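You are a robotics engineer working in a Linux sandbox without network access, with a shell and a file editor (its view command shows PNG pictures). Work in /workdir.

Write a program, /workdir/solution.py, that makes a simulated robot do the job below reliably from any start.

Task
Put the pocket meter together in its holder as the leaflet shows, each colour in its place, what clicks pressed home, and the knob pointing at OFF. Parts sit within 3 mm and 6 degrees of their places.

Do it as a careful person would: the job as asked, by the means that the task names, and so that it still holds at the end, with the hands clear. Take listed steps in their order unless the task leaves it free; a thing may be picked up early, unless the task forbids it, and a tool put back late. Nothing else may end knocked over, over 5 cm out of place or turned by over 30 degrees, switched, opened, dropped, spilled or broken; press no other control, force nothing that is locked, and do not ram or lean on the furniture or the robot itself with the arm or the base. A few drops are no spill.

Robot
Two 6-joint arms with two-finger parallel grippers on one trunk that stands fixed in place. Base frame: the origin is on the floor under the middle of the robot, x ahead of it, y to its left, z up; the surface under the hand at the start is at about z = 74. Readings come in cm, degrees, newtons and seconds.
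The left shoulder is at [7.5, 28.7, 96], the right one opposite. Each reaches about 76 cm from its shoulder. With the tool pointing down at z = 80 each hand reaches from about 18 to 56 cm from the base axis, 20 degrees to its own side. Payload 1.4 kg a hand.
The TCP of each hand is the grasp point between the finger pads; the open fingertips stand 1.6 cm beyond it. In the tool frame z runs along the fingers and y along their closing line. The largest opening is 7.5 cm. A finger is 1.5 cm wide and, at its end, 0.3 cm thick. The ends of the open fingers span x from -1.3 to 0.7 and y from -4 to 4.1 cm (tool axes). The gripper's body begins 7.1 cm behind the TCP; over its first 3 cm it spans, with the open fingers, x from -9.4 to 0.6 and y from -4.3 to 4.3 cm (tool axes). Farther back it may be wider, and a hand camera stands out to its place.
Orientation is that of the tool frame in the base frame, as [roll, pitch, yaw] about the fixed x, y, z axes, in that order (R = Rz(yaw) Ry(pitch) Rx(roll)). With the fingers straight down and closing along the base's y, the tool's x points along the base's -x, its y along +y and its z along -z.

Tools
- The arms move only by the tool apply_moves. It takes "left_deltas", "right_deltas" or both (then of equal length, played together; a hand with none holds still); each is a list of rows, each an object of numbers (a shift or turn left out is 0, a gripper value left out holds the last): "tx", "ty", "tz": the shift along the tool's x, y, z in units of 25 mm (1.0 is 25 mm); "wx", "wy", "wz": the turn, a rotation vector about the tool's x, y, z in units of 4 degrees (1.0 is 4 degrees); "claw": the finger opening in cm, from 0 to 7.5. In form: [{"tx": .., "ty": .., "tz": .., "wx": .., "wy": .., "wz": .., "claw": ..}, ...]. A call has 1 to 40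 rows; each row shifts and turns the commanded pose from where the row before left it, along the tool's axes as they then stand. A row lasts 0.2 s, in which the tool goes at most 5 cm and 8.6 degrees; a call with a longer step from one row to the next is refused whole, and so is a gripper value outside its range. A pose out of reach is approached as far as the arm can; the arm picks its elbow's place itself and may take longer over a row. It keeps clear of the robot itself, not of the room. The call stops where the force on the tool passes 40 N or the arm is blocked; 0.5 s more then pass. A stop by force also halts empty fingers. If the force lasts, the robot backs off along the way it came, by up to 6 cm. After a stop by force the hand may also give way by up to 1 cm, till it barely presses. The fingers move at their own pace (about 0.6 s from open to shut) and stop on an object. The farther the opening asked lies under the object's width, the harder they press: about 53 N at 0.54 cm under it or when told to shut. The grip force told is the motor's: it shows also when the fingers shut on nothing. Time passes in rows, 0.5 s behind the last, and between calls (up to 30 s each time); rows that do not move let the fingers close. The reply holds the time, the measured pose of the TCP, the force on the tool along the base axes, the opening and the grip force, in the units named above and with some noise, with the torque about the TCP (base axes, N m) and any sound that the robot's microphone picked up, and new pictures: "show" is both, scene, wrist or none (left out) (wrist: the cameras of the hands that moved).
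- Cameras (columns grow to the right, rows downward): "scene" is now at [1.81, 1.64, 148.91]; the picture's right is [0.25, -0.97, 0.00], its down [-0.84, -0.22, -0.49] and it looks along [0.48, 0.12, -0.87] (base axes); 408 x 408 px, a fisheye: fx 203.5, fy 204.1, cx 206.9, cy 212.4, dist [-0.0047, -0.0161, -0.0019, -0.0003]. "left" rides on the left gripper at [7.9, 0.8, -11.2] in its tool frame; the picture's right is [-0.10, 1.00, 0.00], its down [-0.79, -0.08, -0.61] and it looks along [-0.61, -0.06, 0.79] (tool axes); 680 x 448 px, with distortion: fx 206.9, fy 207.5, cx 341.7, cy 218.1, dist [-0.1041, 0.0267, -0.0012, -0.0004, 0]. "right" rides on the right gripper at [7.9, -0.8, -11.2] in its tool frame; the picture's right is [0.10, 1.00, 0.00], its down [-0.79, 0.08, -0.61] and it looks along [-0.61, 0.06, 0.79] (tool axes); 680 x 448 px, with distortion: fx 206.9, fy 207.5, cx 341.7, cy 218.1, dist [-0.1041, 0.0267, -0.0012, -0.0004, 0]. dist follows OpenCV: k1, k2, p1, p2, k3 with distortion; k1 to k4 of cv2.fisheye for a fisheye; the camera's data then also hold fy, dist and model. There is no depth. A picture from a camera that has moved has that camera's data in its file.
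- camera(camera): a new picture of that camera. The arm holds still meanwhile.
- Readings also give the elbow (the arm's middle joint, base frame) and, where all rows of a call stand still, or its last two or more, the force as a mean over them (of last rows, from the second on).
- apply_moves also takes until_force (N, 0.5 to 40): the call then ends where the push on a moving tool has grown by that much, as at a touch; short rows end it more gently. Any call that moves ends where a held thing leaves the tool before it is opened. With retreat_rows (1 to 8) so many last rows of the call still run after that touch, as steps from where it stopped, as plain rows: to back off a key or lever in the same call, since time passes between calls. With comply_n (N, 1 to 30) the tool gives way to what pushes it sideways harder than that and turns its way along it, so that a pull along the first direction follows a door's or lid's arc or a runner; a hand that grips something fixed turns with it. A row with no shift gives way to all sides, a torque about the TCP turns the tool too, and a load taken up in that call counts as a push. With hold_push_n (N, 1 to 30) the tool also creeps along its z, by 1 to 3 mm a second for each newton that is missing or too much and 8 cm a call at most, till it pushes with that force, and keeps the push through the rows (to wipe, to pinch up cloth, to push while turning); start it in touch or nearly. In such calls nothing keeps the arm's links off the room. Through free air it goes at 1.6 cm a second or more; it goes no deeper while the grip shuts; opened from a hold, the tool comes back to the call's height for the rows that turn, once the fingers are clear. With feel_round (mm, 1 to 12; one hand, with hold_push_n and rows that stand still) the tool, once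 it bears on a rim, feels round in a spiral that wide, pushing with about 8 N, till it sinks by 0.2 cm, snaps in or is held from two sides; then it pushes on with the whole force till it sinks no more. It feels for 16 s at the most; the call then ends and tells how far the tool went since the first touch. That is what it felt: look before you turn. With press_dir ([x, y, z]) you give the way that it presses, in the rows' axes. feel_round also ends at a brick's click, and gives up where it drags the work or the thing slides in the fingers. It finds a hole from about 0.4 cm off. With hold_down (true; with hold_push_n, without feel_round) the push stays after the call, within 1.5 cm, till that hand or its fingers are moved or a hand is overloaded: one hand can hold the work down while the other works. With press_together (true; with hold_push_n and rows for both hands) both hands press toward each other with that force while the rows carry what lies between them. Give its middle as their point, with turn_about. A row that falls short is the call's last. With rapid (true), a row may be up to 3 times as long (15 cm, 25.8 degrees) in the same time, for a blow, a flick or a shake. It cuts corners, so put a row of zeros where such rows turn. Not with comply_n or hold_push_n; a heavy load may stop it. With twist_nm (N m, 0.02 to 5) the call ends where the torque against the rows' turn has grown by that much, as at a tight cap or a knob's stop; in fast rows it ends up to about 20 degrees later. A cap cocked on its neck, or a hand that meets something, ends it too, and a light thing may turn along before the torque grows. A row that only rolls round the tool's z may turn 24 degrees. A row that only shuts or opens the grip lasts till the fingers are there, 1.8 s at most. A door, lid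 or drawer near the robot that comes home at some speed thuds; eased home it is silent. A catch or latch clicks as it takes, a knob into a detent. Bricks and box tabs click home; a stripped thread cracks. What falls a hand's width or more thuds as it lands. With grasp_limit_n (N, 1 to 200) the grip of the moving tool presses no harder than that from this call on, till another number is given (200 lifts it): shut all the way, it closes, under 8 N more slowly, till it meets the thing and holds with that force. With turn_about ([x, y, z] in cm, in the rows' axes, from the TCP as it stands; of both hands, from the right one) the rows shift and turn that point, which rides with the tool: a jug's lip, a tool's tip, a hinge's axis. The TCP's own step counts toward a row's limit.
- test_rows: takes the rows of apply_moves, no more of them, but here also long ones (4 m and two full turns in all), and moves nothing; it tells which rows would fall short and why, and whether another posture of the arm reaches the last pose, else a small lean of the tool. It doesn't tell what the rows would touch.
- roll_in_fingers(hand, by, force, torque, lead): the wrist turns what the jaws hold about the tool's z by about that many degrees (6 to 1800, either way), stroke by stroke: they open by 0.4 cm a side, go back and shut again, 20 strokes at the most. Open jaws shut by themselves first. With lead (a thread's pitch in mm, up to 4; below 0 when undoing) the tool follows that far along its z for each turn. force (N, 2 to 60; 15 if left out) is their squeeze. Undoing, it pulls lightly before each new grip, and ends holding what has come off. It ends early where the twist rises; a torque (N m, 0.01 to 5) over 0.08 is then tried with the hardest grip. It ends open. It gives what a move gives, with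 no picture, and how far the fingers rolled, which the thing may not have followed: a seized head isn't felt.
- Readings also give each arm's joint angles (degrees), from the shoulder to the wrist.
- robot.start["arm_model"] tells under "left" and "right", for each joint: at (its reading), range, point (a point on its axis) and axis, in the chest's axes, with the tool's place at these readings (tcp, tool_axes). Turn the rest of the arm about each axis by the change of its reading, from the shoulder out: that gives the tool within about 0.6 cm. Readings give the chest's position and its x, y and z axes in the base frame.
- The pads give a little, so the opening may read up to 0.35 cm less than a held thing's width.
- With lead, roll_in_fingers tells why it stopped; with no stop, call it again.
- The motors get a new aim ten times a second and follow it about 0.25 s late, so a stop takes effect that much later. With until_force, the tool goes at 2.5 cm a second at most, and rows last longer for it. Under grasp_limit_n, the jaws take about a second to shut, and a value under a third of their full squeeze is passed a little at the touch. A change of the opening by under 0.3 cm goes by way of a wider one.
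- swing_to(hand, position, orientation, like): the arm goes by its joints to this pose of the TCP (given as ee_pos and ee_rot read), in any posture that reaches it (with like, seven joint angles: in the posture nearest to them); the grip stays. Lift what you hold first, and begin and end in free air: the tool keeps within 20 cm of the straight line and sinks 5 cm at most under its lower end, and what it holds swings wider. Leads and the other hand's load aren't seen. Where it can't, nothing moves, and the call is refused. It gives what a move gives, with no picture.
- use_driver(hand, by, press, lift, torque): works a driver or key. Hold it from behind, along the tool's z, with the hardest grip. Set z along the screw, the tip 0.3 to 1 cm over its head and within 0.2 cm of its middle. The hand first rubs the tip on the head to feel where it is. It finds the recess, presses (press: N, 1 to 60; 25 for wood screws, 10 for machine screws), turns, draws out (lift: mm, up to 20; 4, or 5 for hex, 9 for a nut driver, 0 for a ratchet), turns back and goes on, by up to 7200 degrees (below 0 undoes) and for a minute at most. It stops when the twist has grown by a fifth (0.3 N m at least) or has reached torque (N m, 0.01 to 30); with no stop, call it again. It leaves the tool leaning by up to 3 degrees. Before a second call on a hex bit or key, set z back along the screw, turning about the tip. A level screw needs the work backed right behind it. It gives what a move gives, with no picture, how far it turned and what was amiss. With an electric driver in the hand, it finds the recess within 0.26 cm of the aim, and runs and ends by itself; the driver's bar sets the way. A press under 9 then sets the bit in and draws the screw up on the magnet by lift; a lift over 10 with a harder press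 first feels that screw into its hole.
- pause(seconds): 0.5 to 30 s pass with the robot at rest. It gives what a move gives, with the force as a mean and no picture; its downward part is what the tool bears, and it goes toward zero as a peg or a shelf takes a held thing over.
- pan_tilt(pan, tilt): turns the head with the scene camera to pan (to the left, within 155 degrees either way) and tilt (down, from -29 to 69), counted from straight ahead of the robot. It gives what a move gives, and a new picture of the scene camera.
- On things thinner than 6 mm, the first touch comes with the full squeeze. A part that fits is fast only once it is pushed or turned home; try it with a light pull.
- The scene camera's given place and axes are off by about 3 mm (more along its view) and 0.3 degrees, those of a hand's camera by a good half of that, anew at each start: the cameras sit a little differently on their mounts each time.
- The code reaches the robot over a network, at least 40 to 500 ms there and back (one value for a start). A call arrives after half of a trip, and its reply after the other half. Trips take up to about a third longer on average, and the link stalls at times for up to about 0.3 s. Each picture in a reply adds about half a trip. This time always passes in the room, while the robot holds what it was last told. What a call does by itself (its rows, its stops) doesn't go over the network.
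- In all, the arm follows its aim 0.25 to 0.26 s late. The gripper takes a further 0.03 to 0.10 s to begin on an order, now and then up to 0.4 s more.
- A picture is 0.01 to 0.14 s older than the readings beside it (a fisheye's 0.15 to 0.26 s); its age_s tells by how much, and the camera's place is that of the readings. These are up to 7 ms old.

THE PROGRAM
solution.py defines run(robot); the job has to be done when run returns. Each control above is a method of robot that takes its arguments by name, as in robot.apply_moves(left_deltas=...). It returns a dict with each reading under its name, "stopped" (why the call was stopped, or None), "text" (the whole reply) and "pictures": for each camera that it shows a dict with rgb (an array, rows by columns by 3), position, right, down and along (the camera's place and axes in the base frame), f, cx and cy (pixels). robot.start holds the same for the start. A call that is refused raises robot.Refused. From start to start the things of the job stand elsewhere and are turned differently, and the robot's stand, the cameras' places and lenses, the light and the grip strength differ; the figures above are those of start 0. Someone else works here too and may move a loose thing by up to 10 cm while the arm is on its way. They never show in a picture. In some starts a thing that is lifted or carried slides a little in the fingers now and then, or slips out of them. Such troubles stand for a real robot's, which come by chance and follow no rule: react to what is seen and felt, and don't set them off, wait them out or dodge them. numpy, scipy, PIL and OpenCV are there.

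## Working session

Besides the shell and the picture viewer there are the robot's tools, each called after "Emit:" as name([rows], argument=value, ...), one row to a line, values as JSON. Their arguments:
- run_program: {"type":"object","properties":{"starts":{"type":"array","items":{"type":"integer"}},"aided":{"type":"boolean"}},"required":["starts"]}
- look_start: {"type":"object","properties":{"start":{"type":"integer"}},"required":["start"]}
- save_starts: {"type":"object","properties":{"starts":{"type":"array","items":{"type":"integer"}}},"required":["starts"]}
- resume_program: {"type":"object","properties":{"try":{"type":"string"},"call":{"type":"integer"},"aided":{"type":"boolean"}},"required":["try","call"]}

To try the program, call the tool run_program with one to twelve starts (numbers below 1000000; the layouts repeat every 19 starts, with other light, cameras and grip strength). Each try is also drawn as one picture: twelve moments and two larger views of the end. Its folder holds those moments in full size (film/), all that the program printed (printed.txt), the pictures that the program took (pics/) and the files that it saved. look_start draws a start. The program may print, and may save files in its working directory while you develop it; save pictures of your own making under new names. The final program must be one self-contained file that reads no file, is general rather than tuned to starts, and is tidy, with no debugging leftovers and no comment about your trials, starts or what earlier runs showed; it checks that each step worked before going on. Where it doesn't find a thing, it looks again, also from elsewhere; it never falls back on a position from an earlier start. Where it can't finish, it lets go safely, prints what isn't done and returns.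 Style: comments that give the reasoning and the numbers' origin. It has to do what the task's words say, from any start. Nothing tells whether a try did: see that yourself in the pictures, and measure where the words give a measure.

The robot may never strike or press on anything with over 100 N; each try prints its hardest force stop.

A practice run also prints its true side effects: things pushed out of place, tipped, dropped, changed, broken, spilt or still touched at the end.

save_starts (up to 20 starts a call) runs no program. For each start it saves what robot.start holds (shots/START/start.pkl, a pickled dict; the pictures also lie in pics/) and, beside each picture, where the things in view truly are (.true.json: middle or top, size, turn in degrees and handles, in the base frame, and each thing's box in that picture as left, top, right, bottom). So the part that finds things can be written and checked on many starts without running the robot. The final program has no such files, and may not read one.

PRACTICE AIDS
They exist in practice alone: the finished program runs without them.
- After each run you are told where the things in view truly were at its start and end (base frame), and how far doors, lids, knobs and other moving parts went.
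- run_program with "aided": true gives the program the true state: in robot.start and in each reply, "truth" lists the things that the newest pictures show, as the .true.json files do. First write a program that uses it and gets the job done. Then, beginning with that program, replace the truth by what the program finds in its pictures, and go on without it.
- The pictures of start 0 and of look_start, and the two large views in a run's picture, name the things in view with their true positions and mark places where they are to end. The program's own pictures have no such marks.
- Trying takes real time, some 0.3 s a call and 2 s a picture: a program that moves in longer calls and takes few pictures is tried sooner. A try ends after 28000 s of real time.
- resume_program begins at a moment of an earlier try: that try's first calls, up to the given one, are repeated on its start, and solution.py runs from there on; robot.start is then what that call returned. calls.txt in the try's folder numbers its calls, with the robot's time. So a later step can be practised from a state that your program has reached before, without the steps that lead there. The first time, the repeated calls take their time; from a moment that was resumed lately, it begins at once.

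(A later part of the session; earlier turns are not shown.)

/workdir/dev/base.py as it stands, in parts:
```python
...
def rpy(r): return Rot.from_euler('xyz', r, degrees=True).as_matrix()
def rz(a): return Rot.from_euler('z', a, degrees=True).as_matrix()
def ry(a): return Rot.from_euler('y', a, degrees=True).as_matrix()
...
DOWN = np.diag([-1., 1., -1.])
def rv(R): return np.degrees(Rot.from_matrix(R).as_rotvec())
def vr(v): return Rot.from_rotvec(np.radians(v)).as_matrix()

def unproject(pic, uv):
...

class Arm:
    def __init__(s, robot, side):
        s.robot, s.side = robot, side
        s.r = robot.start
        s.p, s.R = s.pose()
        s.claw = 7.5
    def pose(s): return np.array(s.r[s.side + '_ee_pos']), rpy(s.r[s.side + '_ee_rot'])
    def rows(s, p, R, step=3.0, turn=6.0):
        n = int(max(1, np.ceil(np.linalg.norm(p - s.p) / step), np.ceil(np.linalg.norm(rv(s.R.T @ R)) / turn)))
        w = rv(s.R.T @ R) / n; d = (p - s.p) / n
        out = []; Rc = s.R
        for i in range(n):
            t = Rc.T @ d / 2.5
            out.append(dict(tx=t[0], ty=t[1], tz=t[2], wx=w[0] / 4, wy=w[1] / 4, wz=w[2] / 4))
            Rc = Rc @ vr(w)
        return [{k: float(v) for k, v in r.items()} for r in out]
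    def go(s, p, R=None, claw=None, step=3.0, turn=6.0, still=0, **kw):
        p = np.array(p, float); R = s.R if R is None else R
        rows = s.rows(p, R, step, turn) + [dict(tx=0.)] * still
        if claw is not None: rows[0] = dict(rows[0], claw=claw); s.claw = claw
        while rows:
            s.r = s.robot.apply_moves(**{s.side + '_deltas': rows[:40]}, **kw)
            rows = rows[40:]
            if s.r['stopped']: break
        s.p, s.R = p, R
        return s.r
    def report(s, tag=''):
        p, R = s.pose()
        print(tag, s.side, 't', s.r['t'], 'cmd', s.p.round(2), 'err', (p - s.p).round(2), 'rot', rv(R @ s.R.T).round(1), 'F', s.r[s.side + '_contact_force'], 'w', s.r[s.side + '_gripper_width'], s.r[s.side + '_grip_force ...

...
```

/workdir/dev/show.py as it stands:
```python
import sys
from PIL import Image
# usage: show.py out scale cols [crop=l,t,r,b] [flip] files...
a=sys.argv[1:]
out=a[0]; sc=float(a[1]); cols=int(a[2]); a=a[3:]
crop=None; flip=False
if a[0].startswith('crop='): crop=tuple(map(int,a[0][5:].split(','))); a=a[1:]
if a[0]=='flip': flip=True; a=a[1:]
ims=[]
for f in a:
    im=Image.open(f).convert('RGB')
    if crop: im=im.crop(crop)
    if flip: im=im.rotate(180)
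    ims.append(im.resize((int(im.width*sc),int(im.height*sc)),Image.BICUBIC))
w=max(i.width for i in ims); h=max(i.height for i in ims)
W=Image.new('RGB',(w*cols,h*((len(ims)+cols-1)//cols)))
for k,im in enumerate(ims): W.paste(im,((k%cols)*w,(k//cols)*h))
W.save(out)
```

```bash
cd /workdir/dev; python3 - <<'E'
s=open('base.py').read()
s=s[:s.index('class Arm:')]
s+='''
CANON = np.array([[0, 0, 1.], [0, 1, 0], [-1, 0, 0]])
LIM = np.array([[-148, 173], [-88, 118], [2, 175], [-88, 88], [2, 178], [-118, 118.]])
FORE, BEND = np.hypot(24.5, 6.0), np.degrees(np.arctan2(6.0, 24.5))
WRIST = np.array([4.4, 0, 16.63])
def fk(side, q):
    sg = 1 if side == 'left' else -1
    th = q[1] + q[2] - 90 + q[3]
    a, b, t = np.radians([q[1], q[1] + q[2] - BEND, th])
    r = 2 + 26.4 * np.sin(a) + FORE * np.sin(b) + 7.4 * np.cos(t)
    z = 96 + 26.4 * np.cos(a) + FORE * np.cos(b) - 7.4 * np.sin(t)
    Z = rz(-sg * q[0])
    R = Z @ Rot.from_euler('YZX', [th, sg * (q[4] - 90), -sg * q[5]], degrees=True).as_matrix() @ CANON
    return np.array([6, 30 * sg, 0]) + Z @ [r, 0, z] + R @ WRIST, R
def ik(side, p, R):
    sg = 1 if side == 'left' else -1
    W = p - R @ WRIST - [6, 30 * sg, 96]
    phi = np.degrees(np.arctan2(W[1], W[0]))
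    M = rz(-phi) @ R @ CANON.T
    th = np.degrees(np.arctan2(-M[2, 0], M[0, 0])); psi = np.degrees(np.arcsin(M[1, 0])); chi = np.degrees(np.arctan2(-M[1, 2], M[1, 1]))
    r = np.hypot(W[0], W[1]) - 2 - 7.4 * np.cos(np.radians(th)); z = W[2] + 7.4 * np.sin(np.radians(th))
    c = (r * r + z * z - 26.4 ** 2 - FORE ** 2) / (2 * 26.4 * FORE)
    if abs(c) >= 1: return None
    e = np.arccos(c)
    q2 = np.degrees(np.arctan2(r, z) - np.arctan2(FORE * np.sin(e), 26.4 + FORE * np.cos(e)))
    q3 = np.degrees(e) + BEND
    return np.array([-sg * phi, q2, q3, th + 90 - q2 - q3, 90 + sg * psi, -sg * chi])
def reachable(side, p, R, m=3):
    q = ik(side, np.array(p, float), R)
    return q is not None and q[2] > 28 and np.all(q > LIM[:, 0] + m) and np.all(q < LIM[:, 1] - m)
def hand(yaw, lean=0): return rz(yaw) @ ry(-lean) @ DOWN

LOG = []
class Arm:
    def __init__(s, robot, side):
        s.robot, s.side = robot, side
        s.r = robot.start
        s.p, s.R = s.pose()
        s.claw = 7.5
    def pose(s): return np.array(s.r[s.side + '_ee_pos']), rpy(s.r[s.side + '_ee_rot'])
    def q(s): return np.array(s.r[s.side + '_joint angles'])[[0, 1, 3, 4, 5, 6]]
    def rows(s, p, R, step=3.0, turn=6.0):
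        n = int(max(1, np.ceil(np.linalg.norm(p - s.p) / step), np.ceil(np.linalg.norm(rv(s.R.T @ R)) / turn)))
        w = rv(s.R.T @ R) / n; d = (p - s.p) / n
        out = []; Rc = s.R
        for i in range(n):
            t = Rc.T @ d / 2.5
            out.append(dict(tx=t[0], ty=t[1], tz=t[2], wx=w[0] / 4, wy=w[1] / 4, wz=w[2] / 4))
            Rc = Rc @ vr(w)
        return [{k: float(v) for k, v in r.items()} for r in out]
    def go(s, p, R=None, claw=None, step=3.0, turn=6.0, still=0, tag='', **kw):
        p = np.array(p, float); R = s.R if R is None else R
        if not reachable(s.side, p, R, 0): print('UNREACHABLE', tag, p); return None
        rows = s.rows(p, R, step, turn) + [dict(tx=0.)] * still
        if claw is not None: rows[0] = dict(rows[0], claw=claw); s.claw = claw
        while rows:
            s.r = s.robot.apply_moves(**{s.side + '_deltas': rows[:40]}, **kw)
            rows = rows[40:]
            if s.r['stopped']: break
        s.p, s.R = p, R
        LOG.append(dict(side=s.side, p=p, R=R, tag=tag, r=s.r))
        return s.r
    def report(s, tag=''):
        p, R = s.pose()
        print(tag, s.side, 't', s.r['t'], 'cmd', s.p.round(2), 'err', (p - s.p).round(2), 'dq', (ik(s.side, s.p, s.R) - ik(s.side, p, R)).round(2), 'F', s.r[s.side + '_contact_force'], 'w', s.r[s.side + '_gripper_width'], s.r[s.side + '_grip_force'], s.r['stopped'] or '')
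def save_log(): pickle.dump(LOG, open('log.pkl', 'wb'))
np.set_printoptions(suppress=True, linewidth=200)
'''
open('base.py','w').write(s)
E
python3 - <<'E'
import sys; sys.path.insert(0,'/workdir/dev')
from base import *
for st in (7,3):
 d=pickle.load(open(f'/workdir/shots/{st}/start.pkl','rb'))
 for side in('left','right'):
    q=ik(side,np.array(d[side+'_ee_pos']),rpy(d[side+'_ee_rot'])); print(q.round(2), d['arm_model'][side]['at'], fk(side,q)[0])
import json
# leaflet corners by triangulation
def tri(obs):
    A=np.zeros((3,3));b=np.zeros(3)
    for n,uv in obs:
        pic=json.load(open(f'/workdir/runs/003_start7/pics/{n}.json'))
        d=unproject(pic,[(679-uv[0],447-uv[1])])[0]; d/=np.linalg.norm(d); M=np.eye(3)-np.outer(d,d); A+=M;b+=M@pic['position']
    return np.linalg.solve(A,b)
print(tri([('002_left',(221,290)),('004_left',(930-680,338)),('008_left',(849-680,657-448)),('010_left',(291,1132-896))]))
print(tri([('002_left',(437,273)),('005_left',(1833-1360,277)),('006_left',(440,748-448)),('017_left',(577,27))]))
print(tri([('008_left',(1201-680,854-448)),('013_left',(1896-1360,1303-896)),('017_left',(500,238))]))
E
```

```text
[31.67 16.59 89.86 73.69 89.45 30.87] [31.69, 16.58, 0.0, 89.87, 73.69, 89.5, 30.92] [31.03 11.72 96.12]
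[19.69 18.33 87.39 74.15 89.62 19.09] [19.68, 18.37, 0.0, 87.36, 74.13, 89.6, 19.13] [ 35.05 -17.96  96.17]
[26.35  8.4  88.06 83.28 89.24 25.95] [26.39, 8.39, 0.0, 88.06, 83.27, 89.24, 25.98] [ 29.27  16.08 101.3 ]
[32.64 17.92 87.86 73.93 90.3  31.74] [32.61, 17.9, 0.0, 87.87, 73.94, 90.26, 31.72] [ 31.5  -11.02  96.17]
[85.11872496 16.85572998 97.64354423]
[ 75.33062446 -21.94370447  97.57193374]
[55.71434143 -7.42174556 79.49340211]
```

```bash
cd /workdir/dev; cat > e2.py <<'E'
def view(A, T, yaw, lean, zmin=80.5, ang=13, tag=''):
    R = hand(yaw, lean)
    d = R @ np.array([-np.sin(np.radians(ang)), 0, np.cos(np.radians(ang))])
    c = R @ np.array([7.9, 0, -11.2])
    # TCP = T - k d - c
    k = (zmin + c[2] - T[2]) / -d[2]
    p = np.array(T) - k * d - c
    if A.go(p, R, show='wrist', still=2, tag=tag): A.report(f'{tag} {yaw} {lean}')
def run(robot):
    L, R = Arm(robot, 'left'), Arm(robot, 'right')
    R.go([25, -40, 98], DOWN)
    L.go([38, 20, 90], DOWN)
    for name, T in (('shell', (38.5, 13, 75.5)), ('pcb', (41.2, 27, 76.3))):
        for yaw, lean, dx in [(0, 0, -4), (0, 0, 4), (0, 25, 3), (0, 25, -4), (50, 15, -3), (80, 0, 3), (80, 25, -3), (80, 25, 3), (0, -15, 0), (-50, 15, -3), (-90, 0, 0), (-90, 25, -4), (-90, 25, 4), (-125, 20, 0)]:
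            view(L, np.add(T, [dx, 0, 0]), yaw, lean, 81.0 if name == 'shell' else 81.8, tag=name)
        L.go([38, 20, 90], DOWN)
    for yaw, lean in [(0, 0), (0, 25), (-80, 20), (80, 20)]:
        view(L, (43.3, 35.4, 76.5), yaw, lean, 81.8, tag='front')
    L.go([30, 40, 98], DOWN)
    R.go([35, -10, 90], DOWN)
    for T in [(34, -1, 75.5), (36, -9, 75.5), (44, -5, 75.5), (50, -8, 75.5)]:
        for yaw, lean in [(0, 0), (25, 30), (90, 25), (25, 10), (-60, 25), (10, 40)]:
            view(R, T, yaw, lean, 80.3, tag='parts')
    R.go([35, -30, 98], DOWN)
    save_log()
E
cat base.py e2.py > ../solution.py
```

```text
(no output)
```

Emit:
run_program(starts=[3], aided=true)

```text
start 3: the program ran to its end; ended at 189 s after 59 calls; force stops 0; side effects: none; picture: runs/004_start3/film.png
truly, at the start (base frame, cm): meter board middle [41.2, 27.0, 77.1], turned -104.0 degrees; display block middle [51.7, -11.2, 75.5], turned 10.0 degrees; switch rotor middle [51.0, -6.8, 75.5], turned 7.0 degrees; block battery middle [43.1, -0.4, 75.6], turned 59.0 degrees; white fuse middle [33.9, -1.8, 75.9], turned -88.0 degrees; orange fuse middle [33.8, 2.2, 75.9], turned -88.0 degrees; white button middle [33.6, -10.4, 75.5], turned -88.0 degrees; black button middle [33.5, -6.2, 75.5], turned -88.0 degrees; meter front shell middle [43.3, 35.4, 75.7], turned -104.0 degrees; range knob middle [44.4, -9.0, 76.0], turned -88.0 degrees; black socket collar middle [36.8, -10.5, 75.3], turned -164.0 degrees; red socket collar middle [51.9, 3.5, 75.3], turned 53.0 degrees; parts board middle [42.2, -3.5, 75.0], turned -88.0 degrees; meter back shell middle [38.5, 13.0, 75.8], turned -90.0 degrees; folded grey t-shirt middle [36.9, -33.7, 76.9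], turned -89.0 degrees; folded grey t-shirt middle [37.6, -33.4, 74.9], turned -91.0 degrees
truly, at the end (base frame, cm): meter board middle [41.2, 27.0, 77.1], turned -104.0 degrees; display block middle [51.7, -11.2, 75.5], turned 10.0 degrees; switch rotor middle [51.0, -6.8, 75.5], turned 7.0 degrees; block battery middle [43.1, -0.4, 75.6], turned 59.0 degrees; white fuse middle [33.9, -1.8, 75.9], turned -88.0 degrees; orange fuse middle [33.8, 2.2, 75.9], turned -88.0 degrees; white button middle [33.6, -10.4, 75.5], turned -88.0 degrees; black button middle [33.5, -6.2, 75.5], turned -88.0 degrees; meter front shell middle [43.3, 35.4, 75.7], turned -104.0 degrees; range knob middle [40.3, -9.0, 75.9], turned -89.0 degrees; black socket collar middle [36.8, -10.5, 75.3], turned -164.0 degrees; red socket collar middle [51.9, 3.5, 75.3], turned 53.0 degrees; folded grey t-shirt middle [36.9, -33.7, 76.9], turned -89.0 degrees; folded grey t-shirt middle [37.6, -33.4, 74.9], turned -91.0 degrees; parts board middle [42.3, 31.4, 74.9], turned -104.0 degrees; mended tuner middle [40.4, -55.0, 74.9], turned -2.0 degrees
10 40 right t 129.3 cmd [36.2  -0.61 80.3 ] err [ 0.08 -0.54 -0.94] dq [ 0.27 -1.76  0.8  -1.06 -0.92 -0.94] F [2.7, 2.2, -1.7] w 7.5 0.1 
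parts 0 0 right t 132.2 cmd [40.21 -9.   80.3 ] err [ 0.05 -0.04  0.34] dq [-0.12  1.4  -1.46  1.19 -0.63 -0.61] F [-4.4, -2.0, -0.3] w 7.5 0.0 
parts 25 30 right t 135.1 cmd [38.36 -7.9  80.3 ] err [-0.29 -0.19 -0.81] dq [ 0.36 -1.45  0.52 -0.79  0.64 -0.98] F [2.7, 1.7, -1.3] w 7.5 0.1 
parts 90 25 right t 138.7 cmd [36.   -6.18 80.3 ] err [ 0.08 -0.07  0.23] dq [-0.2   1.05 -1.17  1.41 -0.96 -0.99] F [-2.4, -0.1, 0.2] w 7.5 0.0 
parts 25 10 right t 142.6 cmd [39.25 -7.48 80.3 ] err [-0.24  0.36  0.43] dq [-0.31  1.44 -1.38  1.19  0.98  0.81] F [-3.3, -1.8, 0.2] w 7.5 0.1 
parts -60 25 right t 147.0 cmd [ 37.41 -11.44  80.3 ] err [-0.01 -0.02 -0.7 ] dq [ 0.59 -1.06  0.02  0.85  1.22  0.83] F [1.8, 0.5, -0.8] w 7.5 0.1 
parts 10 40 right t 150.8 cmd [38.2  -8.61 80.3 ] err [-0.11 -0.42 -0.63] dq [ 0.18 -1.14  0.55 -1.11 -0.69 -0.85] F [1.8, 2.2, -1.9] w 7.5 0.1 
UNREACHABLE parts [48.20610894 -5.         80.3       ]
parts 25 30 right t 153.1 cmd [46.36 -3.9  80.3 ] err [-0.08  0.18  0.75] dq [-0.44  1.73 -1.69  1.57 -0.81 -0.84] F [-3.2, -1.4, 1.3] w 7.5 0.2 
parts 90 25 right t 156.8 cmd [44.   -2.18 80.3 ] err [ 0.1  -0.17  0.65] dq [-0.04  1.65 -1.47  1.16 -0.93 -1.05] F [-3.5, -2.4, 0.5] w 7.5 0.0 
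parts 25 10 right t 160.6 cmd [47.25 -3.48 80.3 ] err [-0.06  0.37  0.78] dq [-0.18  1.97 -1.95  1.49  0.84  0.64] F [-5.8, -3.2, 1.2] w 7.5 0.1 
parts -60 25 right t 165.0 cmd [45.41 -7.44 80.3 ] err [ 0.08 -0.13 -1.05] dq [ 0.53 -1.25 -0.12  1.2   0.91  0.78] F [3.4, 1.7, -0.4] w 7.5 0.1 
parts 10 40 right t 168.9 cmd [46.2  -4.61 80.3 ] err [-0.21 -0.5  -1.09] dq [ 0.12 -1.48  0.29 -0.61 -0.84 -0.88] F [2.4, 2.6, -1.5] w 7.5 0.1 
UNREACHABLE parts [54.20610894 -8.         80.3       ]
parts 25 30 right t 171.1 cmd [52.36 -6.9  80.3 ] err [ 0.19 -0.06  0.9 ] dq [-0.07  1.73 -1.52  1.46 -0.96 -0.97] F [-3.5, -1.8, 0.9] w 7.5 0.0 
parts 90 25 right t 174.8 cmd [50.   -5.18 80.3 ] err [ 0.17 -0.25  0.71] dq [ 0.04  2.15 -2.46  2.07 -1.04 -1.16] F [-5.8, -1.9, 0.1] w 7.5 0.0 
UNREACHABLE parts [53.25162644 -6.48374169 80.3       ]
parts -60 25 right t 181.2 cmd [ 51.41 -10.44  80.3 ] err [-0.03  0.24  0.68] dq [ 0.03  1.74 -1.65  1.15  0.87  0.26] F [-5.1, -3.2, -1.1] w 7.5 0.0 
parts 10 40 right t 185.1 cmd [52.2  -7.61 80.3 ] err [-0.41 -0.36 -1.45] dq [-0.   -1.93  0.77 -1.27 -0.74 -1.28] F [3.5, 1.2, -1.8] w 7.5 0.0
```

```bash
cd /workdir/dev; cat > e3.py <<'E'
def run(robot):
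    L, R = Arm(robot, 'left'), Arm(robot, 'right')
    R.go([25, -40, 98], DOWN)
    n = np.array([0.97, -0.243, 0]); u = np.array([0.243, 0.97, 0]); b = np.array([66.5, 2.6, 74])
    v = 0.52 * n + [0, 0, 0.855]; N = -0.855 * n + [0, 0, 0.52]
    Rl = hand(-14, 55)
    L.go([55, 10, 98], Rl)
    for a, h in [(13, 25), (4, 25), (4, 17), (13, 17), (13, 10), (3, 10)]:
        if L.go(b + u * a + v * h + N * 4.5, Rl, show='wrist', still=2): L.report('leaf')
    L.go([50, 15, 98], Rl)
    L.go([30, 40, 98], DOWN)
    R.go([50, -15, 98], Rl)
    for a, h in [(-13, 25), (-5, 25), (-5, 17), (-13, 17), (-12, 10)]:
        if R.go(b + u * a + v * h + N * 4.5, Rl, show='wrist', still=2): R.report('leaf')
    R.go([50, -15, 98], Rl)
    save_log()
E
cat base.py e3.py > ../solution.py
```

```text
(no output)
```

Emit:
run_program(starts=[7])

```text
start 7: the program ran to its end; ended at 25 s after 10 calls; force stops 0; side effects: none; picture: runs/005_start7/film.png
truly, at the start (base frame, cm): meter board middle [47.5, 15.8, 77.1], turned -80.0 degrees; display block middle [50.7, -14.9, 75.5], turned -21.0 degrees; switch rotor middle [38.2, -12.4, 75.5], turned 29.0 degrees; block battery middle [49.5, -7.2, 75.6], turned -87.0 degrees; white fuse middle [33.3, -10.8, 75.9], turned -87.0 degrees; orange fuse middle [33.1, -6.8, 75.9], turned -87.0 degrees; white button middle [39.7, -20.2, 75.5], turned 15.0 degrees; black button middle [32.2, -18.9, 75.5], turned -72.0 degrees; meter front shell middle [45.9, 24.4, 75.7], turned -80.0 degrees; range knob middle [43.8, -17.8, 76.0], turned -87.0 degrees; black socket collar middle [37.8, -6.9, 75.3], turned 2.0 degrees; red socket collar middle [44.7, -14.0, 75.3], turned -120.0 degrees; parts board middle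 [41.6, -12.4, 75.0], turned -87.0 degrees; parts board middle [46.7, 20.2, 74.9], turned -80.0 degrees; meter back shell middle [48.5, 3.0, 75.8], turned -90.0 degrees; folded grey t-shirt middle [46.9, -43.7, 76.9], turned -89.0 degrees
truly, at the end (base frame, cm): meter board middle [47.5, 15.8, 77.1], turned -80.0 degrees; display block middle [50.7, -14.9, 75.5], turned -21.0 degrees; block battery middle [49.5, -7.2, 75.6], turned -87.0 degrees; meter front shell middle [45.9, 24.4, 75.7], turned -80.0 degrees; parts board middle [41.6, -12.4, 75.0], turned -87.0 degrees; meter back shell middle [48.5, 3.0, 75.8], turned -90.0 degrees; pocket meter leaflet middle [77.3, -0.2, 87.3], turned -111.0 degrees; parts board middle [46.7, 20.2, 74.9], turned -80.0 degrees; folded grey t-shirt middle [46.9, -43.7, 76.9], turned -89.0 degrees; folded grey t-shirt middle [47.6, -43.4, 74.9], turned -91.0 degrees
UNREACHABLE  [78.536925  12.9859425 97.715    ]
UNREACHABLE  [76.349925   4.2559425 97.715    ]
UNREACHABLE  [72.314725   5.2668225 90.875    ]
UNREACHABLE  [74.501725  13.9968225 90.875    ]
leaf left t 7.9 cmd [70.97 14.88 84.89] err [-0.24  0.04  0.6 ] dq [-0.21  1.42 -1.55  0.44 -0.92 -0.58] F [-6.3, 0.0, 1.0] w 7.52 0.1 
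leaf left t 9.9 cmd [68.54  5.18 84.89] err [ 0.03 -0.07  1.09] dq [ 0.15  1.6  -1.38  0.98  0.99  0.69] F [-7.7, 3.9, 0.3] w 7.52 0.0 
UNREACHABLE  [ 72.218925  -12.2340575  97.715    ]
UNREACHABLE  [74.162925  -4.4740575 97.715    ]
UNREACHABLE  [70.127725  -3.4631775 90.875    ]
leaf right t 21.0 cmd [ 68.18 -11.22  90.88] err [0.04 0.25 1.22] dq [-0.32  1.06 -0.06  0.18 -0.73 -0.88] F [-7.3, -3.4, -0.9] w 7.51 0.1 
leaf right t 22.8 cmd [64.9  -9.37 84.89] err [-0.28 -0.09 -1.39] dq [ 0.23 -1.62  1.26 -1.82  1.15  0.4 ] F [4.7, 2.6, -0.1] w 7.51 0.1
```

```bash
cd /workdir/dev; P=../runs/005_start7/pics; ls $P | grep png; F=$(ls $P/*.png | grep -v 000_); python3 show.py /tmp/a.png 1.5 2 flip $F; Q=../runs/003_start7/pics; python3 show.py /tmp/b.png 3 1 crop=0,0,680,150 flip $Q/004_left.png $Q/006_left.png
```

```text
000_left.png
000_right.png
000_scene.png
004_left.png
005_left.png
011_right.png
012_right.png
```

View /tmp/a.png

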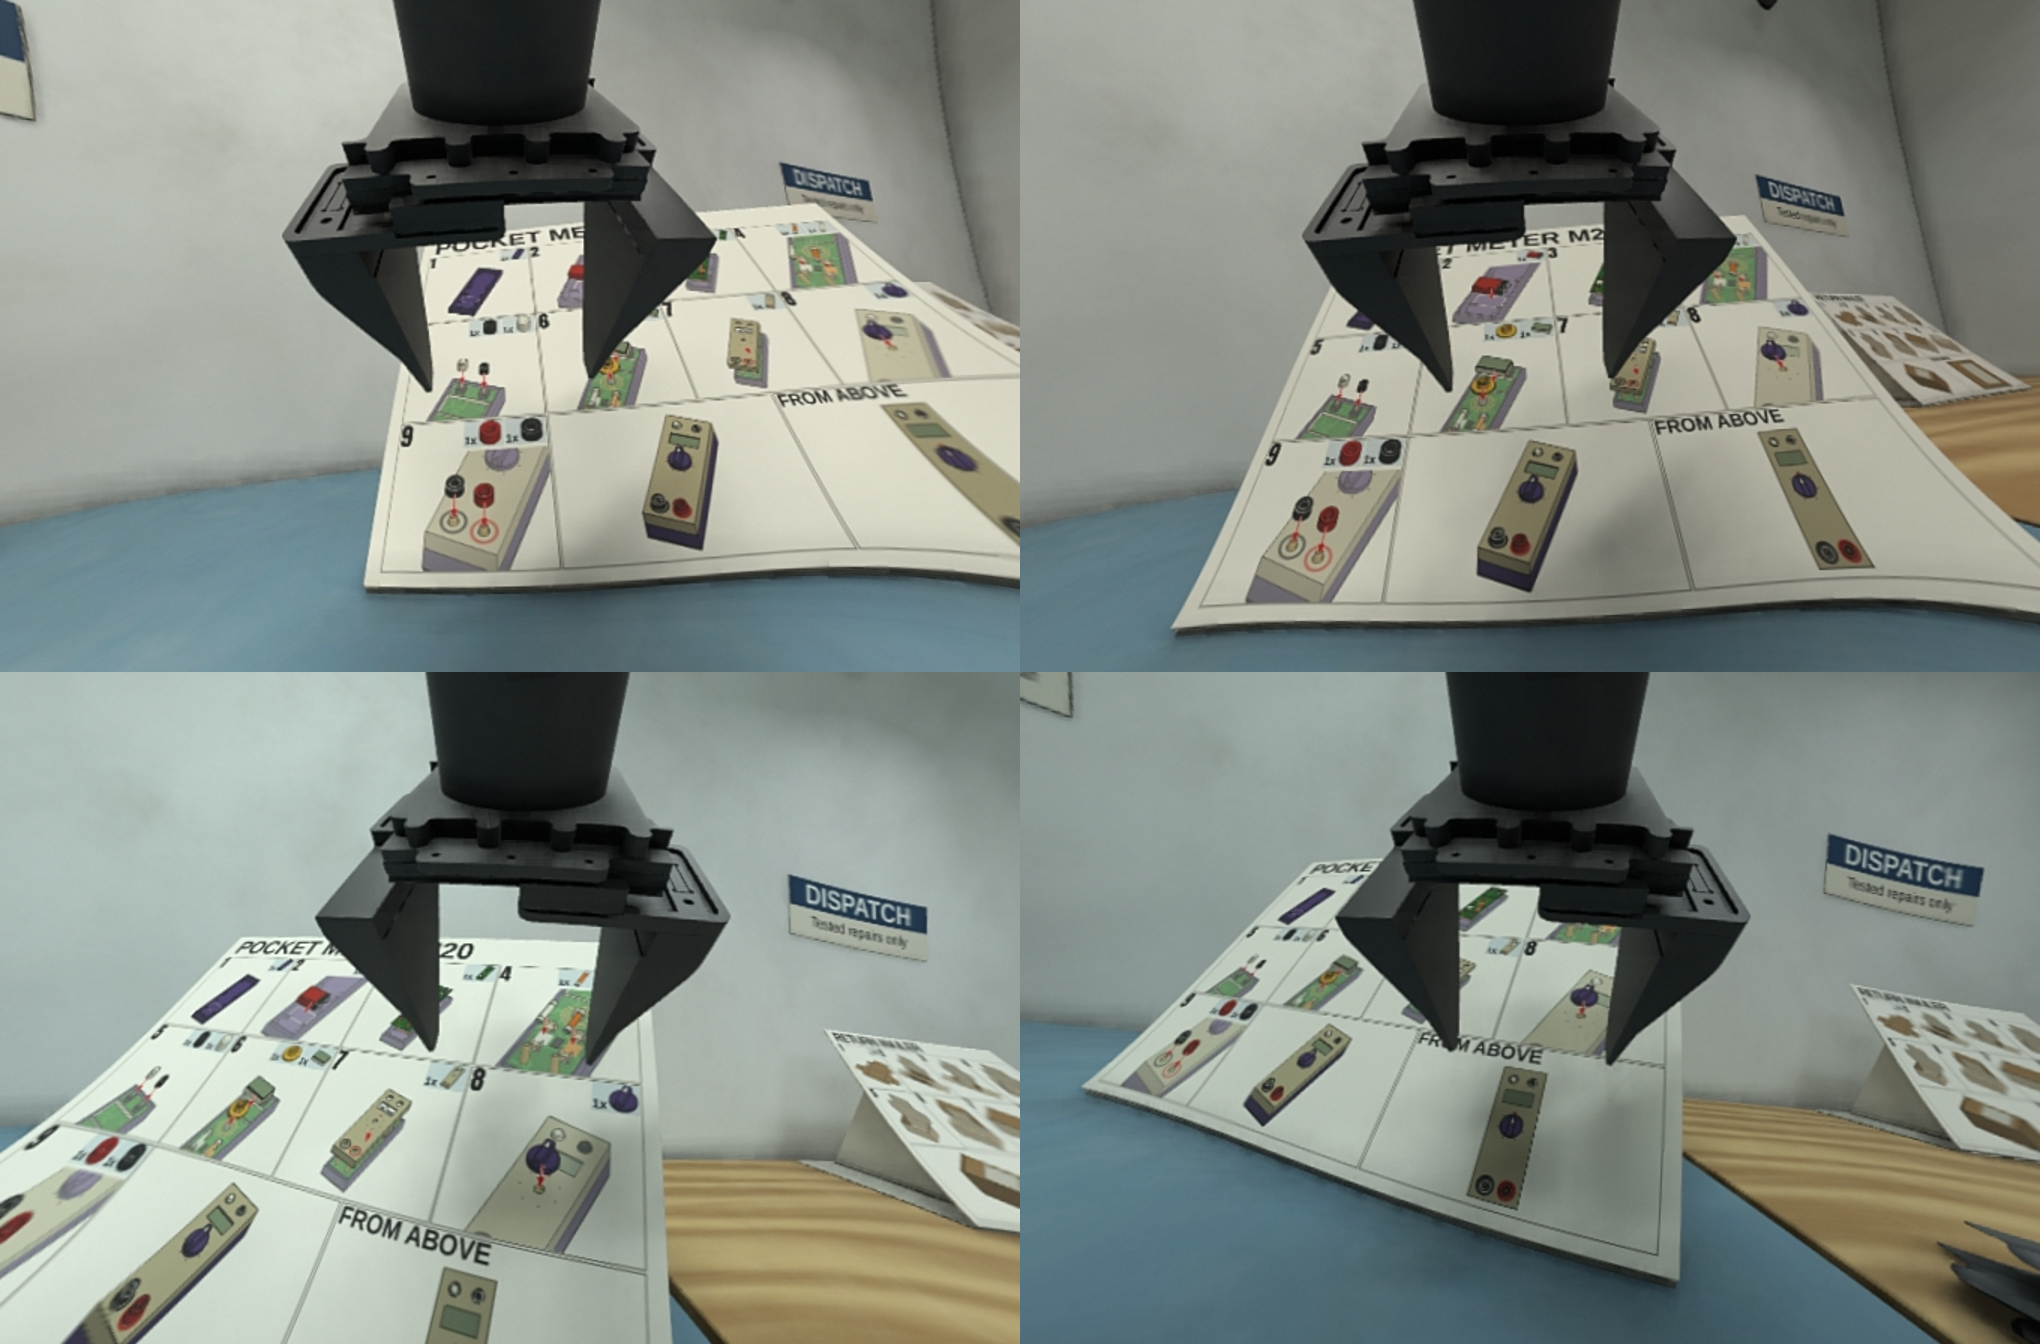

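View /tmp/b.png

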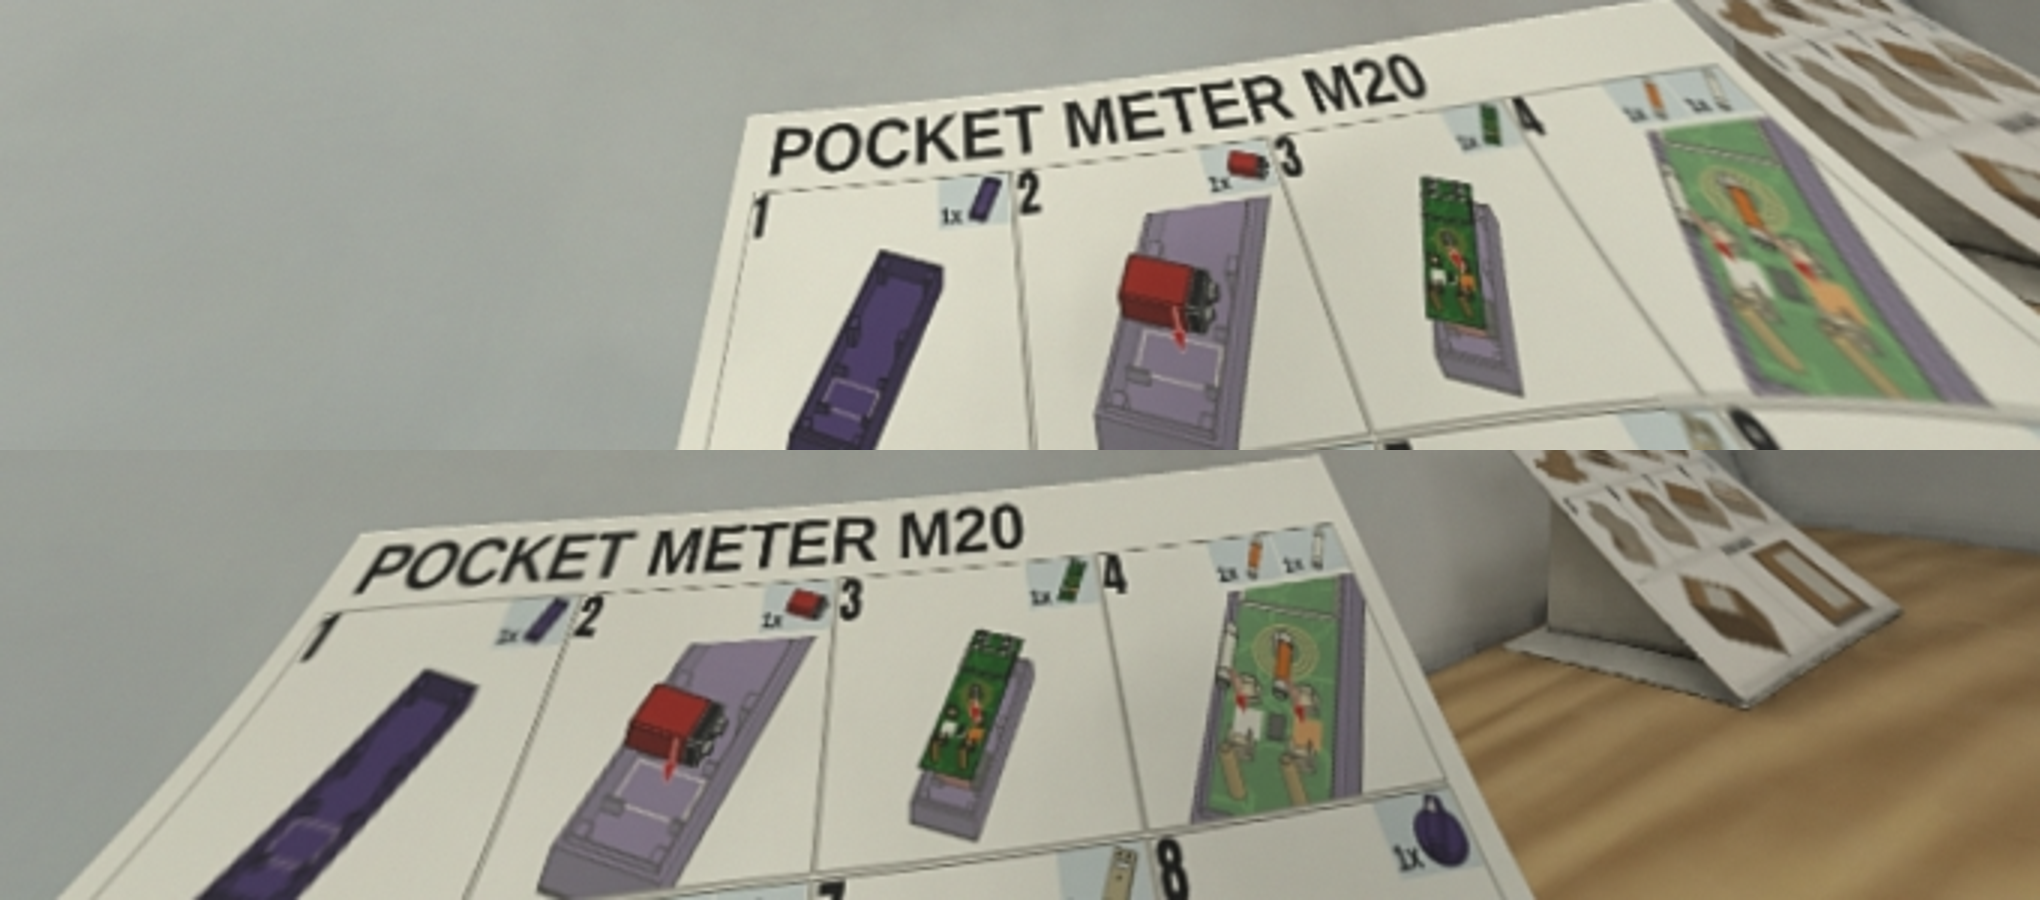

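```bash
cd /workdir/dev; P=../runs/004_start3/pics; grep -v UNREACH ../runs/004_start3/printed.txt | cut -d' ' -f1-4 > /tmp/n1; ls $P/*.png | grep -v 000_ | xargs -n1 basename > /tmp/n2; paste /tmp/n2 /tmp/n1 | column -c 200; python3 show.py /tmp/a.png 2.5 2 crop=140,0,540,260 flip $(for i in 1 3 6 7 11 12; do echo $P/$(sed -n ${i}p /tmp/n2); done)
```

```text
bash: column: command not found
```

View /tmp/a.png

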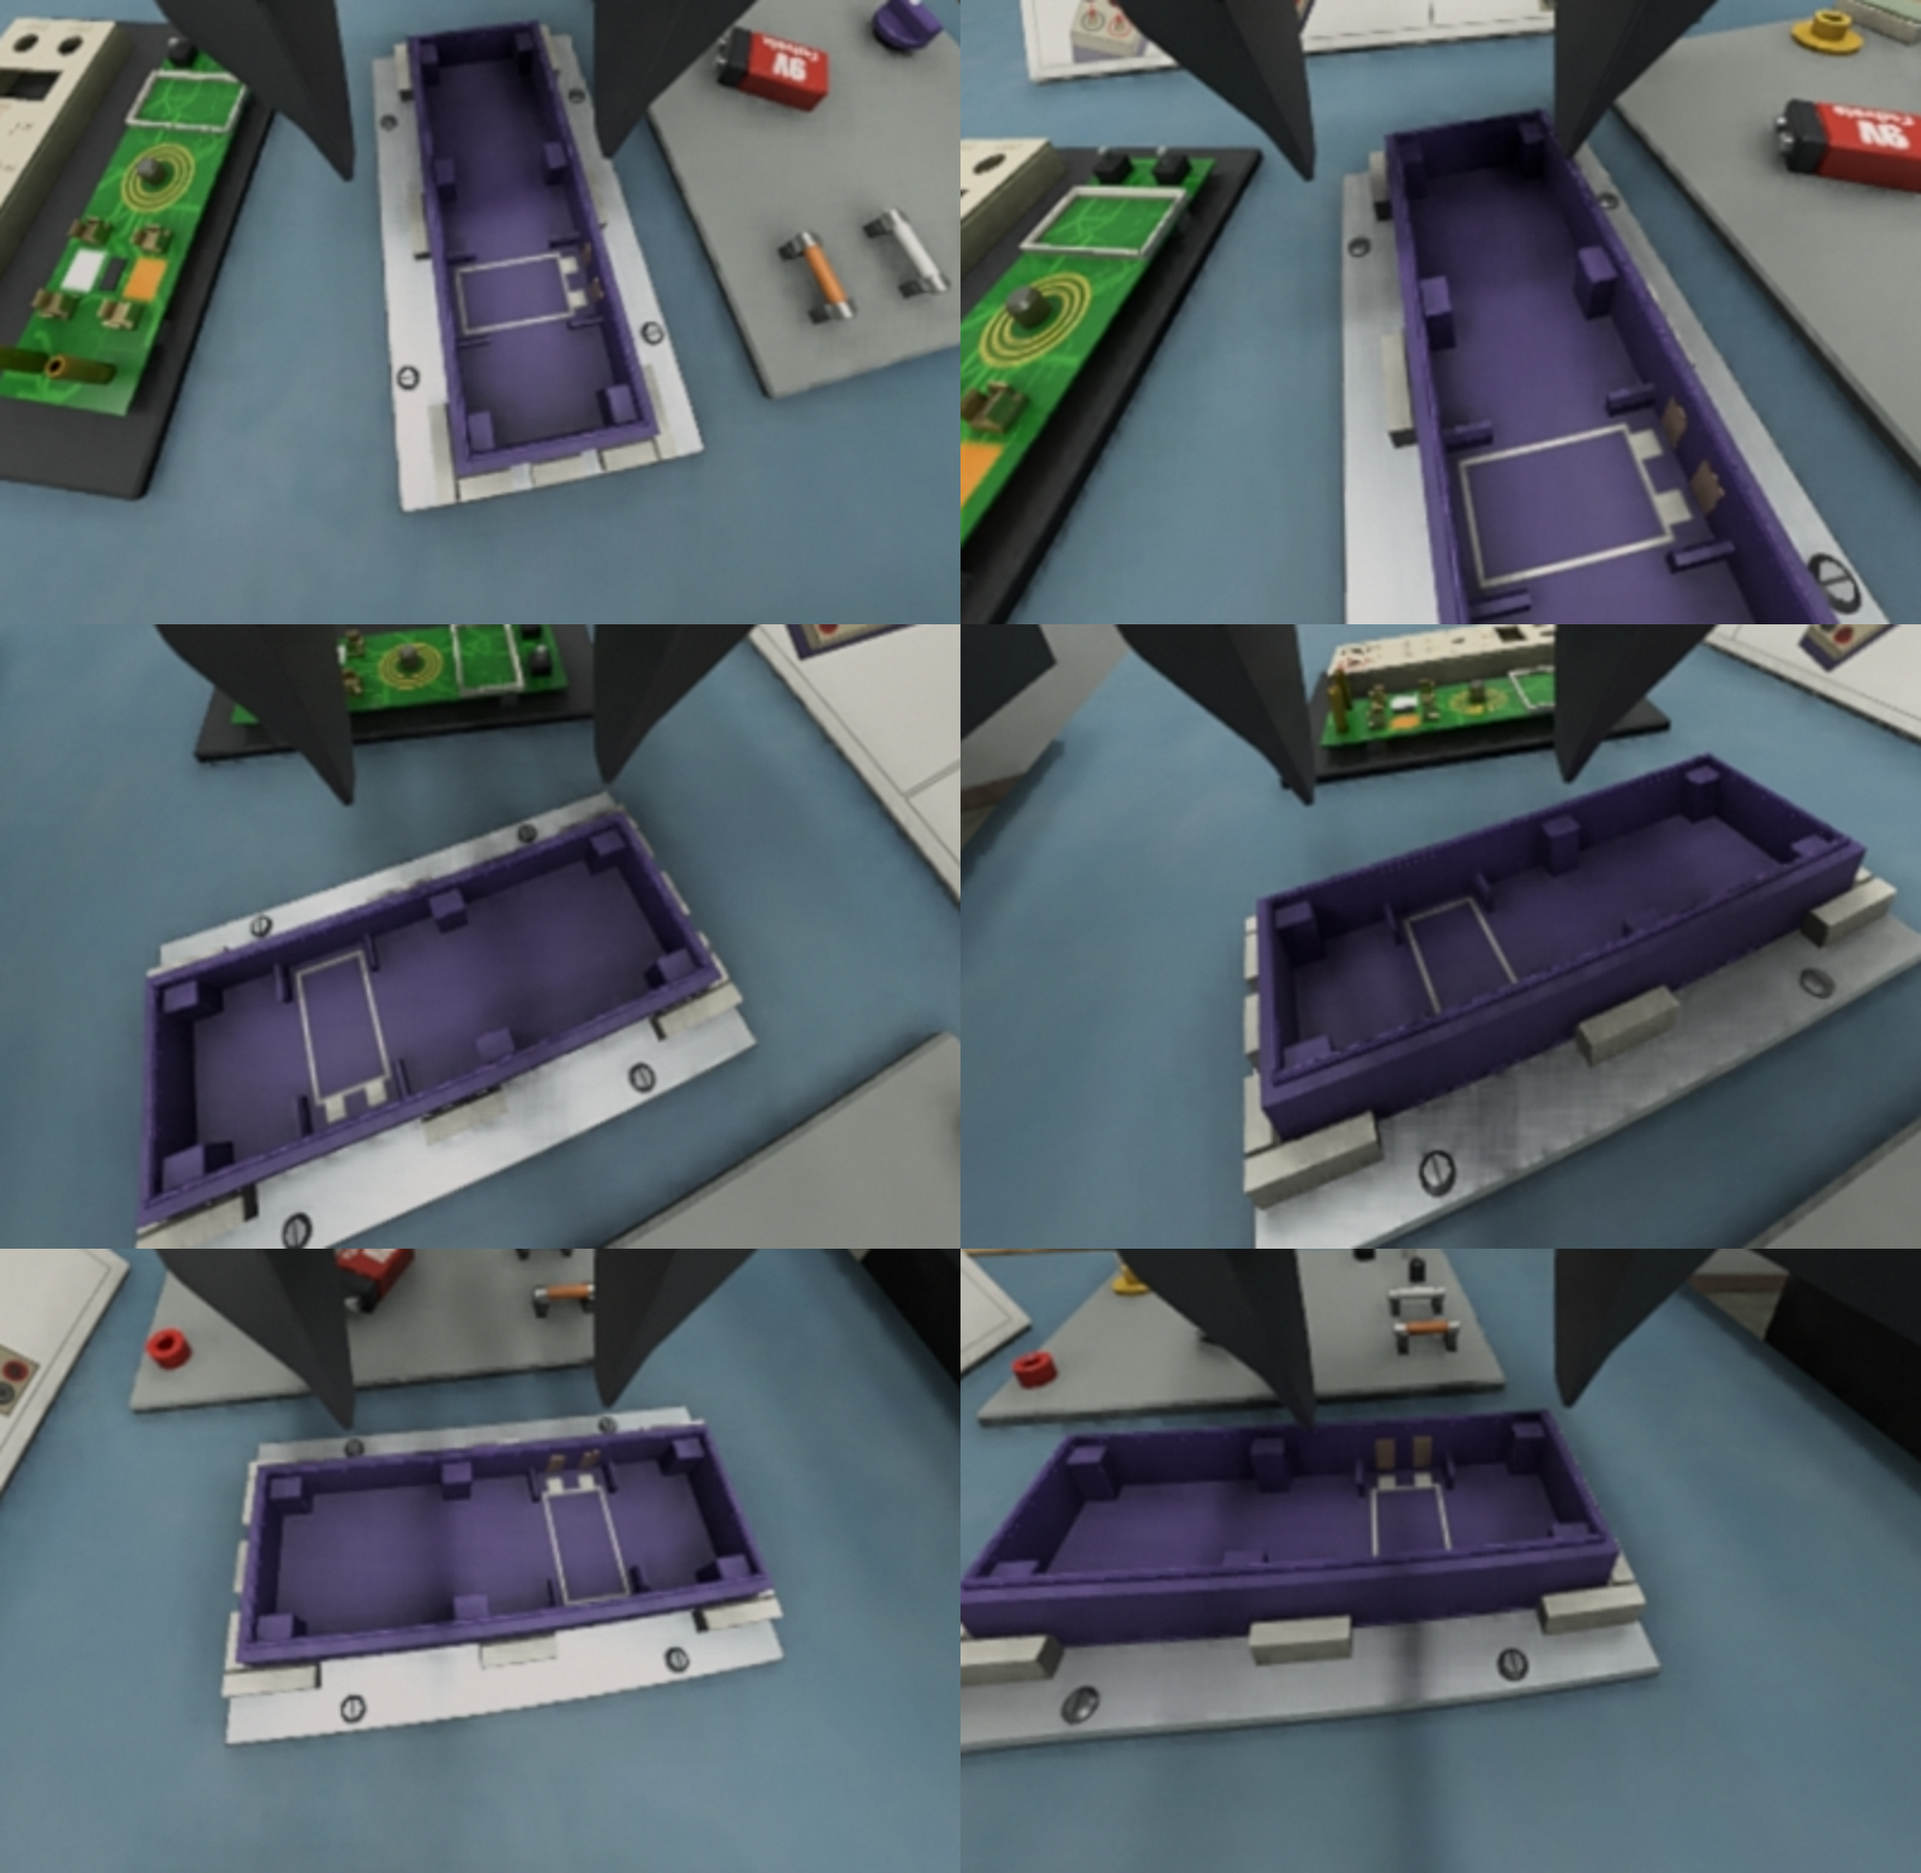

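```bash
cd /workdir/dev; paste /tmp/n2 /tmp/n1 | awk '{printf "%s %s %s %s; ", substr($1,1,3),$2,$3,$4}'; P=../runs/004_start3/pics; python3 show.py /tmp/a.png 3 2 crop=180,0,500,210 flip $(for i in 17 18 21 22 25 26; do echo $P/$(sed -n ${i}p /tmp/n2); done)
```

```text
003 shell 0 0; 005 shell 0 0; 006 shell 0 25; 007 shell 0 25; 009 shell 50 15; 010 shell 80 0; 012 shell 80 25; 013 shell 80 25; 014 shell 0 -15; 016 shell -50 15; 017 shell -90 0; 019 shell -90 25; 020 shell -90 25; 021 shell -125 20; 024 pcb 0 0; 026 pcb 0 0; 027 pcb 0 25; 028 pcb 0 25; 030 pcb 50 15; 031 pcb 80 0; 033 pcb 80 25; 034 pcb 80 25; 035 pcb 0 -15; 037 pcb -50 15; 038 pcb -90 0; 040 pcb -90 25; 041 pcb -90 25; 044 front 0 0; 045 front 0 25; 046 front -80 20; 048 front 80 20; 053 parts 0 0; 054 parts 25 30; 055 parts 90 25; 057 parts 25 10; 058 parts -60 25; 060 parts 10 40; 061 parts 0 0; 062 parts 25 30; 064 parts 90 25; 065 parts 25 10; 067 parts -60 25; 068 parts 10 40; 070 parts 25 30; 071 parts 90 25; 072 parts 25 10; 074 parts -60 25; 075 parts 10 40; 076 parts 25 30; 078 parts 90 25; 079 parts -60 25; 081 parts 10 40; 
```

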